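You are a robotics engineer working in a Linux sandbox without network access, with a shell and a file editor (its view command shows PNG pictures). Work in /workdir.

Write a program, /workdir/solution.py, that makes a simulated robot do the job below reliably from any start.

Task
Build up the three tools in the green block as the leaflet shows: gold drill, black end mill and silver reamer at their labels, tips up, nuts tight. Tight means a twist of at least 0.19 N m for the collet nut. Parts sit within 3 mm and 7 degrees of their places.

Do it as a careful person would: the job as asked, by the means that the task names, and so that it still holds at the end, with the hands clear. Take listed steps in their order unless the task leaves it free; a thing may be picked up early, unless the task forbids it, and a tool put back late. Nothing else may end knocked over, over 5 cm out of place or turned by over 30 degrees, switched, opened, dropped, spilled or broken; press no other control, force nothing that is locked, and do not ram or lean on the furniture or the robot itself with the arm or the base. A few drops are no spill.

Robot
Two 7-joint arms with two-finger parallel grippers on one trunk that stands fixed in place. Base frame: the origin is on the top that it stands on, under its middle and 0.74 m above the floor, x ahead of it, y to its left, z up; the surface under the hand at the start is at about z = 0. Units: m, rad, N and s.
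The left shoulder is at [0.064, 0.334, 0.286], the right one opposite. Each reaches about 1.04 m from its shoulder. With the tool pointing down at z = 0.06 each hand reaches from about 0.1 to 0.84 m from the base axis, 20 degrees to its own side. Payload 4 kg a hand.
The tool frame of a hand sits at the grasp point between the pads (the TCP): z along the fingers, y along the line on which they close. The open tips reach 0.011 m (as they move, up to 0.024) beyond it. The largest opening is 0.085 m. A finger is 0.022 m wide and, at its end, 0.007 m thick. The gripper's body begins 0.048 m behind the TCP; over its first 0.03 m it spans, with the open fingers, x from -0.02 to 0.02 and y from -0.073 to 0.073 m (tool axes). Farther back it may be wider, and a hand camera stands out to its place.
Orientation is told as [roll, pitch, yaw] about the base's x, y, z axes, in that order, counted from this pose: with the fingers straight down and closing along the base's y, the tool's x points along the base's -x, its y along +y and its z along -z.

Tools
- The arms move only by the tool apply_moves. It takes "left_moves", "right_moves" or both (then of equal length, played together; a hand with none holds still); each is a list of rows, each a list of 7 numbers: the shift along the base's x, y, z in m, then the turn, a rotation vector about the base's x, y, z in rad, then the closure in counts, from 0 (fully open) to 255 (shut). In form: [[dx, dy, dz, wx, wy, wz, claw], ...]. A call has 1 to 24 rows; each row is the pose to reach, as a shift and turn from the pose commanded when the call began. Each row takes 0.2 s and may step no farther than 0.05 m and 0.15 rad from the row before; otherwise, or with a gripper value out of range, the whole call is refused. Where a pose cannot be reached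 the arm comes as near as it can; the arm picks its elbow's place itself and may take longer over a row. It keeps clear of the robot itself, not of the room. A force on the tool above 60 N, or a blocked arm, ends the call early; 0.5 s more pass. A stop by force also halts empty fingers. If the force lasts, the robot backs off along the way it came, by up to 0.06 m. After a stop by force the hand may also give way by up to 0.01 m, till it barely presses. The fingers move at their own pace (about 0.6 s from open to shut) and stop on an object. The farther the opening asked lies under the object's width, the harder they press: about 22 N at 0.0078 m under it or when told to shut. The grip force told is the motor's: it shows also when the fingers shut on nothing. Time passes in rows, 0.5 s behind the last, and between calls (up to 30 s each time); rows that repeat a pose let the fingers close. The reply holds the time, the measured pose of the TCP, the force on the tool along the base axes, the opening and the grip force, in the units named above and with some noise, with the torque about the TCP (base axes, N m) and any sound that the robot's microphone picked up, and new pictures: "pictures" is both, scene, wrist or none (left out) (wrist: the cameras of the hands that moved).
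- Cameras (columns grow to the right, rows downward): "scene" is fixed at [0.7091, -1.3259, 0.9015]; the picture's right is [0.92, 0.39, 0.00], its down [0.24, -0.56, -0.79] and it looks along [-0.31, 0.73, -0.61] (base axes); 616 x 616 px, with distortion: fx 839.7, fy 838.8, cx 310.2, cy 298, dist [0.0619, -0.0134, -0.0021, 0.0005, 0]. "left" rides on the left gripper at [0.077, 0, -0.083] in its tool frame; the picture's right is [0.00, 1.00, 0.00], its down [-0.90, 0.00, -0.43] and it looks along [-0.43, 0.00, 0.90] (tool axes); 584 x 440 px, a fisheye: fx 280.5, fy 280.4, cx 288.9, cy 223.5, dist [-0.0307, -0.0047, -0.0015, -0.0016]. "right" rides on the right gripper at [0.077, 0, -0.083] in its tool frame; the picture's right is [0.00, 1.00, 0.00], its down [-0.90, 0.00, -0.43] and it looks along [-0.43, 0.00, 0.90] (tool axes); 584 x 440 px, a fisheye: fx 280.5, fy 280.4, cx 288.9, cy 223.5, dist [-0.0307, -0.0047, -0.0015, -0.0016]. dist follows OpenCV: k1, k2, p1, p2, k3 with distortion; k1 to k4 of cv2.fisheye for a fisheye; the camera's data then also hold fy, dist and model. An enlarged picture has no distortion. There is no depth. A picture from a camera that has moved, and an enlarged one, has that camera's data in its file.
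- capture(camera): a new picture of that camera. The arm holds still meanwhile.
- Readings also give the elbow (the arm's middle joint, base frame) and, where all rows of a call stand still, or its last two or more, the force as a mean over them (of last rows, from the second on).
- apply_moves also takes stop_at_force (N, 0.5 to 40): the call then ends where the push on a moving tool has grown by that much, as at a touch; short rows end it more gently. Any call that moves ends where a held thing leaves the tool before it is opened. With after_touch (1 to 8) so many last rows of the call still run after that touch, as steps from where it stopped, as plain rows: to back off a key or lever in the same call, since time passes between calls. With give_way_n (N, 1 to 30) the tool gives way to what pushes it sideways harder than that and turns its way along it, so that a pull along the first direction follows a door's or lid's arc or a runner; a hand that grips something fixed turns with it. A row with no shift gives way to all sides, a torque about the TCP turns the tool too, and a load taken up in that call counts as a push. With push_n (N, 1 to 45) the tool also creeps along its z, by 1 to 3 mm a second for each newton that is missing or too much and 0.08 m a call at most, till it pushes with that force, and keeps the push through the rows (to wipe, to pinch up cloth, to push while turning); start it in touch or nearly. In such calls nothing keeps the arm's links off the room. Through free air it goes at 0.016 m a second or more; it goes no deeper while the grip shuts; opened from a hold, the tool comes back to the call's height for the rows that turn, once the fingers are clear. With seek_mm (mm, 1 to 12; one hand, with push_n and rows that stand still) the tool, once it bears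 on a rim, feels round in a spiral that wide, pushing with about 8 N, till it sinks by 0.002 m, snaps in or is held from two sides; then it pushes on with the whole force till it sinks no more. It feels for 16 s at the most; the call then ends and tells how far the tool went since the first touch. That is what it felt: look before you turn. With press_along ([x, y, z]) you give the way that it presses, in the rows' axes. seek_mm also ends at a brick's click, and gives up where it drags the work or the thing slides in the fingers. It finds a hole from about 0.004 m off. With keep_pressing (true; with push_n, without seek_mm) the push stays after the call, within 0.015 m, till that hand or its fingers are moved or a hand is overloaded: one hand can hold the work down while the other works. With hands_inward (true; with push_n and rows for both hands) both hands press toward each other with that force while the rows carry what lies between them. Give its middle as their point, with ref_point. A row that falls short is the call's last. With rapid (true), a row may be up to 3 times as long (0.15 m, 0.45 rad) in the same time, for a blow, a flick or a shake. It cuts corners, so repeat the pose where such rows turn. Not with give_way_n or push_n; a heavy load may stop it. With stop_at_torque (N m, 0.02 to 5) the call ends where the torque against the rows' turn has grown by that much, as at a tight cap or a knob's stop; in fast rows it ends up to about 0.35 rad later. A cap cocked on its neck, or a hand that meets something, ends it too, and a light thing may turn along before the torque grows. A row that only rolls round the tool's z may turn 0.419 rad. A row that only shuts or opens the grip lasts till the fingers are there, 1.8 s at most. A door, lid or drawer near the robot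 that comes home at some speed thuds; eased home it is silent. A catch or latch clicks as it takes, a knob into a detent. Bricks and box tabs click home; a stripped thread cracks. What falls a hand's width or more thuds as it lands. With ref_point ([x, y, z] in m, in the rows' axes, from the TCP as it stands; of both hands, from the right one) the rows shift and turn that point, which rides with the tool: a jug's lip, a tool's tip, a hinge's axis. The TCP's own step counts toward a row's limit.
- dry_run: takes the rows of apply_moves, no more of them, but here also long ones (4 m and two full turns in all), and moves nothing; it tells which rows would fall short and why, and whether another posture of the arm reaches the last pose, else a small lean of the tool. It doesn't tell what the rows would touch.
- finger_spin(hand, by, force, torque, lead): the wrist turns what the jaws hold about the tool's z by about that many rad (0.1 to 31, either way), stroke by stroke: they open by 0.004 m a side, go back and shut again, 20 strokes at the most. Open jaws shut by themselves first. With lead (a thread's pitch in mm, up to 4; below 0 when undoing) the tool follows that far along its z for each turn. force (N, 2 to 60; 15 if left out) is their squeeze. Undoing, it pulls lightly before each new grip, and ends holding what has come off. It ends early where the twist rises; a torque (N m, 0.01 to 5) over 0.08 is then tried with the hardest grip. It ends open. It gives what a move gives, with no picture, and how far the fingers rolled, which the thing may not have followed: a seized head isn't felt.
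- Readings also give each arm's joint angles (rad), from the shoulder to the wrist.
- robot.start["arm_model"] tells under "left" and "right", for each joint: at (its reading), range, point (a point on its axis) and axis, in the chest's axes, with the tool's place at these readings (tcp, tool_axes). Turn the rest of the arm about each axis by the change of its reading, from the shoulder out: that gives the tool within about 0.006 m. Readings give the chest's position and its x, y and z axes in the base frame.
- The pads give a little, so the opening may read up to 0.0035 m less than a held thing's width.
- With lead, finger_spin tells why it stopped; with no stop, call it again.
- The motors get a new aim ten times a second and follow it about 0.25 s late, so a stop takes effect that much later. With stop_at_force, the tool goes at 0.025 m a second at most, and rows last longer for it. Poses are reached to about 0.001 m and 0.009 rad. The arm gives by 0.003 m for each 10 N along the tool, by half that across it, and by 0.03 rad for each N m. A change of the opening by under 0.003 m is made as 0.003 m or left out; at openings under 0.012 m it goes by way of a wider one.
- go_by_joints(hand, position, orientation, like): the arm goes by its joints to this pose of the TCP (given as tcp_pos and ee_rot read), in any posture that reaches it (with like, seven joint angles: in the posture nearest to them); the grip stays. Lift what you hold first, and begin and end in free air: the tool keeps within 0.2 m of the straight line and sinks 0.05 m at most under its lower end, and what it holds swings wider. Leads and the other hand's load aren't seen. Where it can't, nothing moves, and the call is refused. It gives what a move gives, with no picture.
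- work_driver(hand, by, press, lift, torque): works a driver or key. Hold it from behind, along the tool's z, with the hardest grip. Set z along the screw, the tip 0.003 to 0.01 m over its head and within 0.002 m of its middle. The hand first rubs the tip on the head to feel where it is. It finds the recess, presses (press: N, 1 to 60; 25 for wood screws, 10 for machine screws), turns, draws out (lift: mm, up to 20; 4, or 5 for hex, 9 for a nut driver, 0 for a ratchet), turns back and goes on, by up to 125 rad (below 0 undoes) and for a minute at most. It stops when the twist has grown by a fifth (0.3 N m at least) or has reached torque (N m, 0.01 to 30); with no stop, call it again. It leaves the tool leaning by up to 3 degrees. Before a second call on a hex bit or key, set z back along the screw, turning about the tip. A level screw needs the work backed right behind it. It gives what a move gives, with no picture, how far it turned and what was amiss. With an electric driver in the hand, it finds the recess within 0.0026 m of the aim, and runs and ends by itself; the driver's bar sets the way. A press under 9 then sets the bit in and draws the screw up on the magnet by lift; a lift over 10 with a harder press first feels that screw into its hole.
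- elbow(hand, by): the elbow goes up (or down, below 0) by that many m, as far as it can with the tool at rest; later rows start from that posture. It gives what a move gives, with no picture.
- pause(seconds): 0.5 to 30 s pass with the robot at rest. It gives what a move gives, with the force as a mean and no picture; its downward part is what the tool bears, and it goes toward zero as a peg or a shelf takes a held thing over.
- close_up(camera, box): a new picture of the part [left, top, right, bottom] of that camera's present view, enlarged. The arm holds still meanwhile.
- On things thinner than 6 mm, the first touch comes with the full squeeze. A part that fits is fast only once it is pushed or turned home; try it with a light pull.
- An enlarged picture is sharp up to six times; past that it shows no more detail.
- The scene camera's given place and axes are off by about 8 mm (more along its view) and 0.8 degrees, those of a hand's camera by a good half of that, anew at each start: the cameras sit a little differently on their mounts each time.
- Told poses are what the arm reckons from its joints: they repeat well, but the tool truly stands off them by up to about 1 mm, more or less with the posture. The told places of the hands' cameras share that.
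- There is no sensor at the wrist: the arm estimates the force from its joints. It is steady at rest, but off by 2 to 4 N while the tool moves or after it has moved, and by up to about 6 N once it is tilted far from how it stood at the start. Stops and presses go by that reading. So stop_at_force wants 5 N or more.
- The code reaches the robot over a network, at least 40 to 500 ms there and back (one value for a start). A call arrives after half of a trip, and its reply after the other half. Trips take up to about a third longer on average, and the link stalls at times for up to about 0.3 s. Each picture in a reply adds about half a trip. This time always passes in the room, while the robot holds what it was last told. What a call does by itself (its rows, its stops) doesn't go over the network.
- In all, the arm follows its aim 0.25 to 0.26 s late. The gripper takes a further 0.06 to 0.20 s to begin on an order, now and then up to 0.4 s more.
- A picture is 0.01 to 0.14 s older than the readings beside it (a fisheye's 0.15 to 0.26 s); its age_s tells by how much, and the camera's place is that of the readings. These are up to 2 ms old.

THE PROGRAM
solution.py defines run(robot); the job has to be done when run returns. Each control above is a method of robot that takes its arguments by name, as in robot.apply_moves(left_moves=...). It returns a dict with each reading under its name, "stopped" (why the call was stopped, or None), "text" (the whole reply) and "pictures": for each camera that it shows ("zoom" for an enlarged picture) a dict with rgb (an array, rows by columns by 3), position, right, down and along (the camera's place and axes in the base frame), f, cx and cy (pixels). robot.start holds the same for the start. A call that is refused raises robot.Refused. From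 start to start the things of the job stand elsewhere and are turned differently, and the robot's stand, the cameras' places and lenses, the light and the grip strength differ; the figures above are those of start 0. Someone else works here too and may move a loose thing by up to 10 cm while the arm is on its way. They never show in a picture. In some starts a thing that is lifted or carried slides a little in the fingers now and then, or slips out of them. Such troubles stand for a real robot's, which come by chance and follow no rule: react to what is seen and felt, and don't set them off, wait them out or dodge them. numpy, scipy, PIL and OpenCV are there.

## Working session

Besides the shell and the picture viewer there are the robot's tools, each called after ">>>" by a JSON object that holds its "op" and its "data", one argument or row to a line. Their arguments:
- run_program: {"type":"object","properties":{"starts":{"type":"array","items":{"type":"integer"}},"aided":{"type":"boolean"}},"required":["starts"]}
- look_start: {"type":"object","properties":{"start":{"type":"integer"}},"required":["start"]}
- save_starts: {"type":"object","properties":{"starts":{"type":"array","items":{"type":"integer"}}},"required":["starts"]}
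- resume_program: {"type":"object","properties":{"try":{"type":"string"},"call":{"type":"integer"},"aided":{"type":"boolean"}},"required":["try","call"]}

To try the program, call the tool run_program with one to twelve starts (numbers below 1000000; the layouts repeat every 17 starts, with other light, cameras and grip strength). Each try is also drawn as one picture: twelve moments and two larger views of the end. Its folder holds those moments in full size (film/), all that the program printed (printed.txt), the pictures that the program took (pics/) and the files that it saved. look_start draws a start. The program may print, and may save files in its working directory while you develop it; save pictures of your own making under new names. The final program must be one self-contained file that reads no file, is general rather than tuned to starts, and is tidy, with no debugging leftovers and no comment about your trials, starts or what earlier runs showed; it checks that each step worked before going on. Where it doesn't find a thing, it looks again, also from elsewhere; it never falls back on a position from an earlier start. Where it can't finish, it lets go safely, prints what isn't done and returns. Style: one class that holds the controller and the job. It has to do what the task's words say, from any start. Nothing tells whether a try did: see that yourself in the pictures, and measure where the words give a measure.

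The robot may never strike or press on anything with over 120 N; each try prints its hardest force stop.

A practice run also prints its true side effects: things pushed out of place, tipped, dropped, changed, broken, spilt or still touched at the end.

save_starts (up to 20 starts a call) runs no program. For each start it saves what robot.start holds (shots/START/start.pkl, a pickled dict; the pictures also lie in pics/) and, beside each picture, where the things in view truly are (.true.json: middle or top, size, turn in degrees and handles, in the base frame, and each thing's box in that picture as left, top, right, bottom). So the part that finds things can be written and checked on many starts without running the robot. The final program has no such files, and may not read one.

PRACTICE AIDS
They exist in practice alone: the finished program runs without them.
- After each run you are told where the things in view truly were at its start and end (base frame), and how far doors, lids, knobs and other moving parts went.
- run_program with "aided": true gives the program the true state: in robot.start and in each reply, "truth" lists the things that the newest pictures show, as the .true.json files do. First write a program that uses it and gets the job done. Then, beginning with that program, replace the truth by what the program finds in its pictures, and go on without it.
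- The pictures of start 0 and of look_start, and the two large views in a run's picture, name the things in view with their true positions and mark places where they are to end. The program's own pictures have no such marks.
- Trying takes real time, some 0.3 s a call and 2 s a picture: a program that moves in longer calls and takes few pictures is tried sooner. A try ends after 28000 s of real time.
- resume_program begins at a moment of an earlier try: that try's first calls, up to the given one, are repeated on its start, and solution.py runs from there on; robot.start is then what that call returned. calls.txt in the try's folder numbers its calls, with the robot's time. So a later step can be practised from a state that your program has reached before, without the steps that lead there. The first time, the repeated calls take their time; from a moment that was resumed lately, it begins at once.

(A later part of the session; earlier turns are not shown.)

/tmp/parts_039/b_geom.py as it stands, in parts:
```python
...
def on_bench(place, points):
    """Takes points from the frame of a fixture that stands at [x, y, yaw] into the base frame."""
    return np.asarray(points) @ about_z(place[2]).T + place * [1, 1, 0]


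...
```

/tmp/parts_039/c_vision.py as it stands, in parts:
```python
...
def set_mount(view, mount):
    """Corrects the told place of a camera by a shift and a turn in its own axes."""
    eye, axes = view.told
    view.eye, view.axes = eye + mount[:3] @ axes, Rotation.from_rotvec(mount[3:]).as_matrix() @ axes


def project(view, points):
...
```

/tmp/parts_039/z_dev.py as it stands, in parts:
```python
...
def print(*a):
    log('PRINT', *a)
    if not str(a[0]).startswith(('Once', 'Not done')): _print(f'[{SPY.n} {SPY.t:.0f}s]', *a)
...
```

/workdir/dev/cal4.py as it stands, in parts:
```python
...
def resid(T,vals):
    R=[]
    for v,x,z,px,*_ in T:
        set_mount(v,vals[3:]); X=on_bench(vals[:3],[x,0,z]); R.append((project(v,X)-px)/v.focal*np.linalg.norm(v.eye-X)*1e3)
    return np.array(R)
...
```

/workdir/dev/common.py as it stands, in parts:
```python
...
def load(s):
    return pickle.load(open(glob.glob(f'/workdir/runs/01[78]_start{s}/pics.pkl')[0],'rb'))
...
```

```bash
cd /workdir/dev; cat > cal5.py <<'E'
from cal4 import *
def px_res(S,vals):
    R=[]
    for v,x,z,px,*_ in S:
        set_mount(v,vals[3:]); R.append((project(v,on_bench(vals[:3],[x,0,z]))-px)/v.focal*300)
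    return np.array(R)
def fit(S,v0,w=lambda s:1,prior=(30,15),fs=.4,loss='cauchy'):
    W=np.array([w(s) for s in S])[:,None]
    return least_squares(lambda x: np.r_[(W*px_res(S,x)).ravel(),x[3:6]*prior[0],x[6:]*prior[1]],v0,loss=loss,f_scale=fs,x_scale=.001).x
if __name__=='__main__':
  v0,S,T=pickle.load(open('/tmp/trk_040_start141.pkl','rb'))
  print(v0); vt=fit(T,v0); print('by parts',vt, resid(T,vt).std(0)); va=fit(S+T,v0,loss='linear'); print('all',va,resid(T,va).std(0))
  for s,a,b in zip(S+T,resid(S+T,v0),resid(S+T,va)): print(s[5],s[4],'fish' if s[0].fisheye is not None else 'zoom',s[0].told[0].round(2),s[0].told[1][0].round(1),a.round(1),b.round(1))
E
python3 cal5.py; sed -n 3,16p ../runs/040_start141/log.txt | cut -c1-220
```

```text
[ 0.2954 -0.269   5.5012 -0.0021  0.0018 -0.0112 -0.0035  0.0015 -0.0107]
by parts [ 0.2963 -0.2691  5.4979 -0.0052  0.0009 -0.0102 -0.0096 -0.0131 -0.0051] [0.8986 0.6828]
all [ 0.2961 -0.269   5.5    -0.0032 -0.0027 -0.0111  0.0091 -0.0026 -0.0131] [0.9427 0.6742]
7 socket fish [ 0.37 -0.57  0.35] [-0.5  0.9  0. ] [-0.5  0.1] [-1.7  0.5]
7 socket fish [ 0.37 -0.57  0.35] [-0.5  0.9  0. ] [ 0.2 -0.1] [-0.9  0.3]
9 socket fish [ 0.46 -0.33  0.35] [-0.5 -0.9 -0. ] [0.6 0.8] [0.2 0.7]
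10 socket zoom [ 0.46 -0.33  0.35] [-0.5 -0.9 -0. ] [0.  0.7] [-0.5  0. ]
11 socket zoom [ 0.46 -0.33  0.35] [-0.5 -0.9 -0. ] [-0.1  0.1] [-0.5 -0. ]
13 socket fish [ 0.33 -0.32  0.35] [ 0.3 -1.   0. ] [ 0.2 -0.3] [-0.1 -0.1]
13 socket fish [ 0.33 -0.32  0.35] [ 0.3 -1.   0. ] [ 0.1 -0.1] [-0.2  0. ]
13 socket fish [ 0.33 -0.32  0.35] [ 0.3 -1.   0. ] [0.  0.1] [ 0.2 -0.1]
14 socket zoom [ 0.33 -0.32  0.35] [ 0.3 -1.   0. ] [-0.8  0. ] [-1.2  0.2]
15 socket zoom [ 0.33 -0.32  0.35] [ 0.3 -1.   0. ] [-0.6 -0.3] [-0.9 -0.2]
16 socket zoom [ 0.33 -0.32  0.35] [ 0.3 -1.   0. ] [-0.8 -0.3] [-0.6 -0.5]
18 socket fish [ 0.28 -0.13  0.35] [ 1. -0. -0.] [-0.2  0.2] [0.4 0.8]
18 socket fish [ 0.28 -0.13  0.35] [ 1. -0. -0.] [0.4 0.5] [1.  0.7]
18 socket fish [ 0.28 -0.13  0.35] [ 1. -0. -0.] [0.4 0.1] [ 0.6 -0.5]
19 socket zoom [ 0.28 -0.13  0.35] [ 1. -0. -0.] [-1.4 -0.6] [-0.8  0. ]
20 socket zoom [ 0.28 -0.13  0.35] [ 1. -0. -0.] [-1.1 -0.1] [-0.5  0.1]
22 socket fish [ 0.04 -0.13  0.35] [0.3 1.  0. ] [ 0.5 -0.7] [ 0.9 -0.4]
22 socket fish [ 0.04 -0.13  0.35] [0.3 1.  0. ] [ 0.3 -0. ] [ 1.  -0.5]
24 socket fish [0.13 0.04 0.35] [1.  0.3 0. ] [-0.1 -0.1] [ 0.6 -1. ]
26 socket zoom [ 0.16 -0.24  0.23] [-0.3  1.   0. ] [-0.1 -2.2] [0.1 0.5]
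29 socket zoom [ 0.22 -0.39  0.29] [ 0.9 -0.5 -0. ] [0.5 0.5] [1. 1.]
31 socket zoom [ 0.28 -0.42  0.25] [ 0.7 -0.7 -0. ] [0.7 0.2] [1.2 1.2]
296 chuck zoom [ 0.35 -0.21  0.26] [ 0.7 -0.7  0. ] [-0.9 -1.6] [-0.2 -0.3]
298 chuck zoom [ 0.21 -0.22  0.22] [0.5 0.9 0. ] [-1. -3.] [-0.3 -0.5]
370 chuck zoom [ 0.28 -0.15  0.25] [ 0.7 -0.7 -0. ] [-1.3 -1.4] [-0.6 -0.1]
372 chuck zoom [ 0.14 -0.15  0.22] [0.5 0.9 0. ] [-1.3 -2.8] [-0.6 -0.3]
421 chuck zoom [ 0.32 -0.27  0.25] [ 0.9  0.5 -0. ] [-0.6 -1.8] [0.1 0.4]
424 chuck zoom [ 0.3  -0.45  0.25] [ 0.9 -0.5  0. ] [ 0.4 -0. ] [1.1 1.2]
440 collet zoom [ 0.22 -0.24  0.27] [0.4 0.9 0. ] [-0.  -2.2] [0.6 0.4]
443 collet zoom [ 0.29 -0.4   0.29] [1. 0. 0.] [ 2.5 -3.4] [ 3.3 -1.9]
459 collet zoom [ 0.23 -0.12  0.27] [1.  0.1 0. ] [-1.6 -1.9] [-0.4  0.2]
461 collet zoom [ 0.11 -0.24  0.29] [-0.3  1.   0. ] [ 0.4 -3.2] [ 0.4 -1. ]
491 collet zoom [ 0.36 -0.33  0.29] [-1.  -0.3  0. ] [ 0.4 -1.9] [ 0.3 -0.2]
494 collet zoom [ 0.27 -0.39  0.26] [-0.5  0.9  0. ] [-1. -2.] [-1.1  0.4]
867 nut zoom [ 0.37 -0.29  0.26] [-0.2 -1.   0. ] [-0.2 -1.2] [0.1 0.5]
869 nut zoom [ 0.27 -0.17  0.27] [1.  0.3 0. ] [-1.5 -2.8] [-0.5 -0.7]
974 nut zoom [ 0.18 -0.15  0.26] [0.7 0.7 0. ] [-1.9 -3.5] [-0.8 -0.8]
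976 nut zoom [ 0.2  -0.3   0.27] [-1.   0.3  0. ] [ 0.4 -2.2] [-0.1  0.1]
1120 nut zoom [ 0.44 -0.36  0.27] [-0.2 -1.  -0. ] [-0.2 -1.4] [0.1 0.3]
1122 nut zoom [ 0.36 -0.23  0.27] [1. 0. 0.] [-1.3 -2.2] [-0.4 -0.2]
[2 6s 9r]     go_by 0 off 0.4 dq 0.02 [ 0.5922 -0.4707  0.2444] [0.    0.347 2.351] F [ 0.5 -2.1  1.2] Tz 0.07 w 0.0851 0.0 q [-0.13  0.44  0.02  1.57  0.26  0.87 -0.78] 
[4 11s 16r]     go_by 0 off 0.5 dq 0.01 [ 0.6531 -0.5437  0.2448] [-0.001  0.344  1.045] F [-1.3 -1.   1.6] Tz -0.08 w 0.0851 0.1 q [-0.19  0.95 -0.01  0.6   0.34  1.7  -1.88] 
[6 15s 21r]     go_by 0 off 0.8 dq 0.01 [ 0.4234 -0.5434  0.2543] [0.002 0.173 0.525] F [1.5 0.5 0.4] Tz -0.08 w 0.0851 0.1 q [-0.44  0.39 -0.    1.56  0.15  1.3  -2.23] 
[8 20s 32r]     go_by 0 off 0.4 dq 0.13 [ 0.4056 -0.2961  0.2535] [0.    0.174 2.616] F [-0.9 -1.9  0.6] Tz 0.0 w 0.0851 0.0 q [ 0.07  0.07 -0.13  1.99  0.15  0.96 -0.81] 
[12 26s 46r]     go_by 0 off 0.8 dq 0.02 [ 0.2759 -0.3336  0.2536] [ 0.001  0.172 -2.883] F [0.5 0.2 0.3] Tz -0.03 w 0.0851 0.1 q [-0.08 -0.29  0.02  2.29 -0.06  0.98  0.39] 
[17 31s 61r]     go_by 0 off 0.5 dq 0.07 [ 0.2771 -0.1864  0.2533] [-0.002  0.172 -1.572] F [ 0.9 -1.2  1.6] Tz 0.14 w 0.0851 0.1 q [ 0.32 -0.1  -0.06  2.15 -0.19  1.03  1.28] 
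[21 35s 72r]     go_by 0 off 0.4 dq 0.03 [ 0.0944 -0.1498  0.2538] [ 0.003  0.175 -0.262] F [ 2.4 -1.8  0.8] Tz 0.03 w 0.0851 0.1 q [ 1.06 -0.23 -0.02  2.25 -0.19  1.16  1.88] 
[23 40s 78r]     go_by 0 off 0.5 dq 0.15 [ 0.1505 -0.023   0.2532] [ 0.002  0.171 -1.305] F [ 1.1 -0.3  1.5] Tz -0.05 w 0.0851 0.1 q [ 1.03  0.   -0.15  2.06 -0.13  0.94  0.72] 
[24 40s 87r] fixtures [ 0.2956 -0.2693  5.5007] [-0.0002  0.0014 -0.0117 -0.0021  0.0065 -0.0107] (array([ 0.5317, -0.4643,  8.3387]), array([ 0.0703, -0.0999,  8.6439]), array([ 0.3673, -0.06  ,  5.4614]))
[25 51s 98r]     go_by 0 off 0.5 dq 0.07 [ 0.236  -0.2155  0.1457] [ 0.    -0.002  0.262] F [ 1.3 -0.4 -0.9] Tz 0.18 w 0.0851 0.0 q [ 0.64  0.04  0.08  2.45 -0.    0.65  2.84] 
[27 55s 105r]     go_by 0 off 0.5 dq 0.01 [ 0.2123 -0.3242  0.1446] [ 0.03   0.347 -0.917] F [-1.   0.9  0.3] Tz 0.18 w 0.0851 0.1 q [-0.37  0.14  0.01  2.44 -0.26  0.86  2.81] 
[28 58s 109r]     go_by 0 off 0.5 dq 0.03 [ 0.2166 -0.3903  0.178 ] [-0.002  0.702 -2.098] F [-0.7  0.5  0.9] Tz 0.05 w 0.0851 0.1 q [-1.31  0.23  0.03  2.44 -0.53  1.09  2.79] 
[30 61s 114r]     go_by 0 off 0.4 dq 0.01 [ 0.2719 -0.4276  0.1413] [-0.002  0.695 -2.356] F [ 0.2  0.2 -0.1] Tz 0.11 w 0.0851 0.1 q [-1.28  0.37  0.01  2.46 -0.82  0.88  2.78] 
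[31 61s 116r] labels [(0.0, 'mill'), (-0.095, 'drill'), (0.095, 'reamer')] 3
```

```bash
cd /workdir; ls; ls dev dev/parts; cat build.sh; wc -l dev/parts/*
```

```text
build.sh
dev
mont.py
pics
runs
shots
show.sh
solution.py
start0
dev:
__pycache__
both.sh
c1.py
c2.py
c3.py
c4.py
cal.pkl
cal2.py
cal3.py
cal4.py
cal5.py
cands.pkl
cands.py
cands2.py
cfg.py
cfg_stress.py
common.py
cut.py
cuts.pkl
ds.pkl
ds.py
ds2.py
e1.py
e2.py
e3.py
ed.py
edge.py
f.sh
f1.py
f2.py
f3.py
f4.py
f5.py
feat.pkl
feat.py
feat2.pkl
feat2.py
feat3.py
fin.py
fix.pkl
h1.py
h2.py
h3.py
h4.py
h5.py
lay.py
lg.sh
lib.py
m1.py
m2.py
m3.py
m4.py
mc.py
meas.py
mock.py
nuts.pkl
o1.txt
o2.txt
p1.py
p10.py
p11.py
p12.py
p13.py
p14.py
p2.py
p3.py
p4.py
p5.py
p6.py
p7.py
p8.py
p9.py
parts
pl2.py
plan.py
q.py
q2.py
q3.py
q4.py
q5.py
q6.py
r1.py
r2.py
r3.py
r4.py
r5.py
r6.py
r7.py
rep.py
s1.py
s2.py
s3.py
s4.py
st.py
surv.py
t1.py
t10.py
t11.py
t12.py
t13.py
t134.py
t14.py
t15.py
t16.py
t17.py
t18.py
t19.py
t2.py
t20.py
t21.py
t22.py
t23.py
t24.py
t3.py
t4.py
t5.py
t6.py
t7.py
t8.py
t9.py
t_cal.py
t_cal2.py
t_motion.py
t_post.py
u1.py
u2.py
v1.py
x0.npy

dev/parts:
a_head.py
b_geom.py
c_vision.py
d_find.py
e_job.py
z_dev.py
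#!/bin/bash
cd /workdir
if [ "$1" = final ]; then cat dev/parts/[a-e]_*.py > solution.py; else cat dev/parts/[a-e]_*.py dev/parts/z_dev.py > solution.py; fi
python3 -c "import ast;ast.parse(open('solution.py').read())" && wc -l solution.py
   80 dev/parts/a_head.py
  142 dev/parts/b_geom.py
  311 dev/parts/c_vision.py
  176 dev/parts/d_find.py
  909 dev/parts/e_job.py
  137 dev/parts/z_dev.py
 1755 total
```

```bash
cd /workdir/dev; cat parts/a_head.py parts/b_geom.py; cat cal5.py cal4.py
```

```text
"""Builds up a drill, an end mill and a reamer in the green block: chucks, then collets, then cutters, then nuts.

The hand camera surveys the bench and is calibrated on the block's sockets. Parts are found by fitting their
outlines to the pictures. Each part is looked at just before it is taken, and again once it is in its place.
"""
from collections import Counter
from contextlib import suppress
from copy import copy
from functools import lru_cache, partial
from itertools import combinations, cycle, islice, permutations
from types import SimpleNamespace

import cv2
import numpy as np
from PIL import Image, ImageDraw, ImageFont
from scipy.optimize import least_squares
from scipy.spatial.transform import Rotation
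from scipy.special import softmax

UP = np.array([0.0, 0.0, 1.0])

# The robot. A pose is [x, y, z, roll, pitch, yaw], as the robot tells it.
FINGERS_DOWN = np.diag([-1.0, 1.0, -1.0])
SHOULDERS = {"left": np.array([0.06, 0.33, 0.286]), "right": np.array([0.06, -0.33, 0.286])}
ARM_BASE_RADIUS, UPPER_ARM, FOREARM, WRIST_TO_TCP = 0.052, 0.421, 0.3145, 0.3095
JOINT_RANGES = np.array([[-2.8, -1.0, 0.5, -1.9, 0.15, -2.85], [2.8, 2.0, 2.51, 1.9, 1.92, 2.85]])
JOINT_SWEEPS = np.array([0.5, 0.5, 0.4, 0.25, 0.35, 0.1])  # about how far each radian moves the hand
FULL_OPENING, METRES_PER_COUNT = 0.0853, 0.000336
PALM_DEPTH = 0.048
CAMERA_PLACE = np.array([0.077, 0.0, -0.083])
CLEAR_SIGHT = np.array([-0.259, 0.0, 0.966])  # from the camera, past the finger tips
TRAVEL_HEIGHT = 0.115  # above every part that stands on the bench
PLAY = 0.011  # by how much the fingers open wider than a part
SLIDE = 0.013  # by how much a part may sink between the pads
MOST_LEAN = 1.25  # of a hand that takes or places a part
HEADINGS = np.radians(np.arange(0, 360, 10))

# The fixtures. The block's x runs along its row of sockets, with the labels on the side of -y.
BLOCK, PLATE, KEYS = (0.268, 0.072, 0.063), (0.29, 0.122, 0.008), (0.06, 0.016, 0.071)
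PARTS_STAND, CHUCK_STAND = (0.176, 0.204, 0.024), (0.076, 0.23, 0.056)
LEAFLET = (0.42, 0.138, 0.265)
SOCKET_PITCH, SOCKET_RADIUS, KEY_HEIGHT = 0.095, 0.0172, 0.008
LABEL_HEIGHT = 0.040
LABELS = {"drill": "T0 TWIST DRILL", "mill": "T0 END MILL", "reamer": "T0 REAMER"}
CUTTER_HOLES, CUTTER_HOLE_DEPTH = [[0, y, 0] for y in (-0.072, 0, 0.072)], 0.018  # in the parts' stand
THREAD_PITCH, THREAD_LENGTH, TIGHT = 0.0015, 0.006, 0.19

# Where the survey looks from: x and y in the block's frame, x away from the arm, and the turn of the wrist.
STATIONS = [(0.4, 0.08, -40), (0.44, 0.0, -110), (0.25, -0.12, -130), (0.1, 0.08, -50), (0.02, -0.02, 20),
            (-0.12, 0.08, 70), (-0.28, -0.06, 110), (-0.33, 0.1, 40)]

# The parts, all round.
#   profile: (height, radius) from the foot up and over the top face
#   rests:   (tilt, height of the middle) of the ways it can rest on a flat top, or in a hole in one
#   grips:   the height on it that the pads take when it stands, when it lies and when it is upside down
#   depths:  how far behind the finger tips that height may lie
#   seat:    the height of its foot when it is in place; rim: the top of what it is set into
#   sunk:    the height of its foot below which it is safe to let go
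#   crown:   the height on it above which it looks unlike that rim; clear: how well its crown must show there
KINDS = {
    "chuck": SimpleNamespace(
        profile=[(0, 0.009), (0.048, 0.0159), (0.048, 0.023), (0.064, 0.023), (0.064, 0.015), (0.084, 0.015),
                 (0.084, 0.016), (0.098, 0.016), (0.098, 0.0125)],
        rests=[(0, 0.049), (1.274, 0.0218), (1.571, 0.023), (3.141, 0.049)], grips=(0.091, 0.056, 0.056),
        depths=(0.02, 0.015, 0.011, 0.006), seat=0.014, rim=0.061, sunk=0.057, crown=0.047, clear=0.4),
    "collet": SimpleNamespace(
        profile=[(0, 0.009), (0.027, 0.0125), (0.0305, 0.0125), (0.0305, 0.0087), (0.035, 0.0087), (0.035, 0.0055)],
        rests=[(0, 0.0175), (1.44, 0.0111), (3.141, 0.0175)], grips=(0.0285, 0.0285, 0.02),
        depths=(0.008, 0.005, 0.002), seat=0.088, rim=0.112, sunk=0.108, crown=0.031, clear=0.25),
    "nut": SimpleNamespace(
        profile=[(0, 0.0165), (0, 0.021), (0.019, 0.021), (0.022, 0.0186), (0.022, 0.0098)],
        rests=[(0, 0.011), (1.571, 0.021), (3.141, 0.011)], grips=(0.014, 0.011, 0.01),
        depths=(0.011, 0.007, 0.003, 0), seat=0.108, rim=0.078, sunk=0.123, crown=0.0, clear=0.37),
    **{name: SimpleNamespace(
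        profile=[(0, 0.005), (length, 0.005)],
        rests=[(0, length / 2 - CUTTER_HOLE_DEPTH), (0, length / 2), (1.571, 0.005)], grips=(0.056, 0.056, 0.02),
        depths=(0.01, 0.0035, 0.0018, 0, -0.0018, -0.004, -0.0063), seat=0.088, rim=0.123, sunk=0.111, crown=0.035,
        clear=0.52)
       for name, length in (("drill", 0.076), ("mill", 0.070), ("reamer", 0.080))},
}


# ---------------------------------------------------------------- geometry

def unit(v):
    return v / (np.linalg.norm(v, axis=-1, keepdims=True) + 1e-12)


def wrap(angle, period=2 * np.pi):
    return (angle + period / 2) % period - period / 2


def grid(*values):
    """Every combination of the values, one to a row."""
    return np.stack(np.meshgrid(*values, indexing="ij"), -1).reshape(-1, len(values))


def about_z(angle):
    return Rotation.from_rotvec(np.multiply.outer(angle, UP)).as_matrix()


def about_y(angle):
    return Rotation.from_rotvec(np.multiply.outer(angle, [0, 1, 0])).as_matrix()


def frame_along(axis, towards=(0.6, 0.8, 1e-3)):
    """Axes, as columns, with z along the axis and x as near to the other direction as can be."""
    y = unit(np.cross(axis, towards) + 1e-9)
    return np.stack([np.cross(y, axis), y, np.broadcast_to(axis, y.shape)], -1)


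def on_bench(place, points):
    """Takes points from the frame of a fixture that stands at [x, y, yaw] into the base frame."""
    return np.asarray(points) @ about_z(place[2]).T + place * [1, 1, 0]


def tool_axes(poses):
    return Rotation.from_euler("xyz", np.asarray(poses)[..., 3:]).as_matrix() @ FINGERS_DOWN


def poses_holding(point, target, angles):
    """Poses with these [roll, pitch, yaw] that bring a point of the tool frame onto the target."""
    poses = np.concatenate([np.zeros_like(angles), angles], -1)
    poses[..., :3] = target - (tool_axes(poses) @ np.asarray(point)[..., None])[..., 0]
    return poses


def raised(poses, height):
    """Poses that are so much higher, by the way that runs along the pads."""
    across = tool_axes(poses)[..., 1]
    way = (UP - across * across[..., 2:]) / (1 - across[..., 2:] ** 2)
    return poses + np.asarray(height)[..., None] * np.concatenate([way, 0 * way], -1)


def tip_reach(opening):
    """How far the finger tips stand beyond the TCP: the fingers swing on links."""
    return np.sqrt(0.0572 ** 2 - (opening / 2 - 0.005) ** 2) - 0.033


def hand_spheres(opening):
    """Rows of [x, y, z, radius] in the tool frame that fill the gripper, its camera and the wrist."""
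    y, z = opening / 2, tip_reach(opening)
    finger = [(x, y + dy, z - 0.001, 0.001) for x in (-0.010, 0.010) for dy in (0.001, 0.006)]
    finger += [(x, y + 0.004, z - dz, 0.0045) for x in (-0.007, 0, 0.007) for dz in (0.0045, 0.013)]
    finger += [(x, y + 0.007, z - dz, 0.008) for x in (-0.004, 0.004) for dz in (0.023, 0.034)]
    knuckle = np.array([(0, y + 0.014, z - 0.051, 0.018), (0, 0.046 + 0.3 * y, -0.075, 0.019)])
    finger = np.vstack([finger, knuckle, knuckle.mean(0)])
    body = [(0, -0.016, -0.076, 0.028), (0, 0.016, -0.076, 0.028), (-0.038, 0, -0.1, 0.022),
            (0.081, 0, -0.099, 0.022), (0.052, 0, -0.11, 0.02), (0, 0, -0.11, 0.041), (0, 0, -0.14, 0.043)]
    body += [(0.055, side, -0.151, 0.025) for side in (-0.027, 0, 0.027)]
    body += [(0, 0, -back, 0.048) for back in (0.175, 0.21, 0.245, 0.28, 0.315)]
    return np.vstack([finger, finger * [1, -1, 1, 1], body])


def sphere_centres(spheres, poses):
    return poses[..., None, :3] + spheres[:, :3] @ np.swapaxes(tool_axes(poses), -1, -2)


def lowest(spheres, poses):
    return (sphere_centres(spheres, poses)[..., 2] - spheres[:, 3]).min(-1)


def box(centre, axes, size):
    """Distance function of a box whose edges lie along the columns of axes."""
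    def distance(points):
        beyond = np.abs((points - centre) @ axes) - np.asarray(size) / 2
        return np.linalg.norm(np.maximum(beyond, 0), axis=-1) + np.minimum(beyond.max(-1), 0)
    return distance


def slab(place, size):
    """Distance function of a box that stands on the bench at [x, y, yaw]."""
    return box(on_bench(place, size[2] / 2 * UP), about_z(place[2]), size)


def slope(place, width):
    """Distance function of the leaning leaflet, with its front edge at [x, y, yaw], and of what is behind it."""
    face = np.array(LEAFLET) * [0, 1, 1]
    axes = frame_along(unit(face), (1, 0, 0))
    return box(on_bench(place, face / 2 + 0.1 * axes[:, 1]), about_z(place[2]) @ axes,
               [width, 0.21, np.linalg.norm(face) + 0.01])


def cylinder(start, end, radius):
    """Distance function of a cylinder with flat ends."""
    start, end = np.asarray(start, float), np.asarray(end, float)

    def distance(points):
        offset = points - (start + end) / 2
        along = offset @ unit(end - start)
        out = np.sqrt(np.maximum((offset ** 2).sum(-1) - along ** 2, 0)) - radius
        past = np.abs(along) - np.linalg.norm(end - start) / 2
        return np.hypot(np.maximum(out, 0), np.maximum(past, 0)) + np.minimum(np.maximum(out, past), 0)
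    return distance


def joints_of(shoulder, poses):
    """The arm with its elbow up and its third joint at 0: the other six angles, as the left arm counts them."""
    axes = tool_axes(poses)
    x, y, z = np.moveaxis(poses[..., :3] - WRIST_TO_TCP * axes[..., 2] - shoulder, -1, 0)
    stretch = (x * x + y * y + z * z - UPPER_ARM ** 2 - FOREARM ** 2) / (2 * UPPER_ARM * FOREARM)
    bend = np.arccos(np.clip(stretch, -1, 1))
    lean = np.arctan2(np.hypot(x, y), z) - np.arctan2(FOREARM * np.sin(bend), UPPER_ARM + FOREARM * np.cos(bend))
    bearing = np.arctan2(y, x)
    hand = np.swapaxes(about_z(bearing) @ about_y(lean + bend), -1, -2) @ axes
    return np.stack([-bearing, lean, bend, np.arctan2(hand[..., 1, 2], hand[..., 0, 2]),
                     np.arccos(hand[..., 2, 2].clip(-1, 1)), np.arctan2(-hand[..., 2, 1], hand[..., 2, 0])], -1)


def poses_of(shoulder, joints):
    """The poses of the tool for such angles, and the places of the elbow."""
    upper_arm = about_z(-joints[..., 0]) @ about_y(joints[..., 1])
    forearm = upper_arm @ about_y(joints[..., 2])
    axes = forearm @ about_z(joints[..., 3]) @ about_y(joints[..., 4]) @ about_z(joints[..., 5] + np.pi)
    elbows = shoulder + UPPER_ARM * upper_arm[..., 2]
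    places = elbows + FOREARM * forearm[..., 2] + WRIST_TO_TCP * axes[..., 2]
    return np.concatenate([places, Rotation.from_matrix(axes @ FINGERS_DOWN).as_euler("xyz")], -1), elbows


def room_of(joints):
    """How far the joints are from the ends of their working range, in about the metres that this is worth."""
    return (np.minimum(joints - JOINT_RANGES[0], JOINT_RANGES[1] - joints) * [0.3, 0.3, 0.3, 0.1, 0.1, 0.1]).min(-1)
from cal4 import *
def px_res(S,vals):
    R=[]
    for v,x,z,px,*_ in S:
        set_mount(v,vals[3:]); R.append((project(v,on_bench(vals[:3],[x,0,z]))-px)/v.focal*300)
    return np.array(R)
def fit(S,v0,w=lambda s:1,prior=(30,15),fs=.4,loss='cauchy'):
    W=np.array([w(s) for s in S])[:,None]
    return least_squares(lambda x: np.r_[(W*px_res(S,x)).ravel(),x[3:6]*prior[0],x[6:]*prior[1]],v0,loss=loss,f_scale=fs,x_scale=.001).x
if __name__=='__main__':
  v0,S,T=pickle.load(open('/tmp/trk_040_start141.pkl','rb'))
  print(v0); vt=fit(T,v0); print('by parts',vt, resid(T,vt).std(0)); va=fit(S+T,v0,loss='linear'); print('all',va,resid(T,va).std(0))
  for s,a,b in zip(S+T,resid(S+T,v0),resid(S+T,va)): print(s[5],s[4],'fish' if s[0].fisheye is not None else 'zoom',s[0].told[0].round(2),s[0].told[1][0].round(1),a.round(1),b.round(1))
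from cal2 import *
def sights(run):
    """(kind, socket x, foot height, view numbers) of well seated parts"""
    L=open(f'/workdir/runs/{run}/log.txt').read().split('\n'); out=[]; cur=None
    nums=sorted(int(f[-8:-4]) for f in glob.glob(f'/workdir/runs/{run}/v_*.pkl'))
    for i,l in enumerate(L):
        m=re.search(r'===== \d+ (\w+) \[\((-?[\d.]+),',l)
        if m: cur=m.group(1),float(m.group(2))
        m=re.match(r'\[(\d+) .*\] sight (\w+) ',l)
        if m and cur and 'PRINT Once' not in L[i+1]:
            n=int(m.group(1)); k=m.group(2)
            if k=='nut' and cur[0]!='tighten' or k in LABELS: continue
            out.append((k,cur[1],.102 if k=='nut' else KINDS[k].seat,[x for x in nums if x<=n][-2:]))
    return out
def load_view(run,n):
    P=pickle.load(open(f'/workdir/runs/{run}/v_{n:04d}.pkl','rb')); P['rgb']=cv2.imdecode(P['rgb'],1); return view_of(P)
def tracks(run,block,mount):
    """pixel of the best-fitting middle in each view"""
    T=[]
    for k,x,z,ns in sights(run):
        for n in ns:
            v=load_view(run,n); set_mount(v,mount); p=set_in(k,on_bench(block,[x,0,0]),z); s=unit(v.eye-middle_of(p))
            q=refine(p,[v],0.0015*frame_along(s).T[:2],(),(0.004,0.002,0.001))
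            T.append((SimpleNamespace(told=v.told,focal=v.focal,centre=v.centre,fisheye=None),x,middle_of(p)[2],project(v,middle_of(q)),k,n,q.score))
    return T
def resid(T,vals):
    R=[]
    for v,x,z,px,*_ in T:
        set_mount(v,vals[3:]); X=on_bench(vals[:3],[x,0,z]); R.append((project(v,X)-px)/v.focal*np.linalg.norm(v.eye-X)*1e3)
    return np.array(R)
if __name__=='__main__':
  for run in sys.argv[1:]:
    n,block,mount=info(run); V=views_of(run,n)
    for v in V: set_mount(v,mount)
    b,m=calibrate(V,block,mount); T=tracks(run,b,m)
    S=[]
    for v in V:
        for i,s in enumerate(sockets_of(b)):
            px=find_socket(v,s,b[2],.004)
            if px is not None: S.append((SimpleNamespace(told=v.told,focal=v.focal,centre=v.centre,fisheye=v.fisheye),(i-1)*SOCKET_PITCH,BLOCK[2],px,'socket',v.n,1))
    pickle.dump((np.r_[b,m],S,T),open(f'/tmp/trk_{run}.pkl','wb'))
    R=resid(T,np.r_[b,m]); print(run,len(S),len(T),'mean',R.mean(0).round(2),'sd',R.std(0).round(2),flush=True)
```

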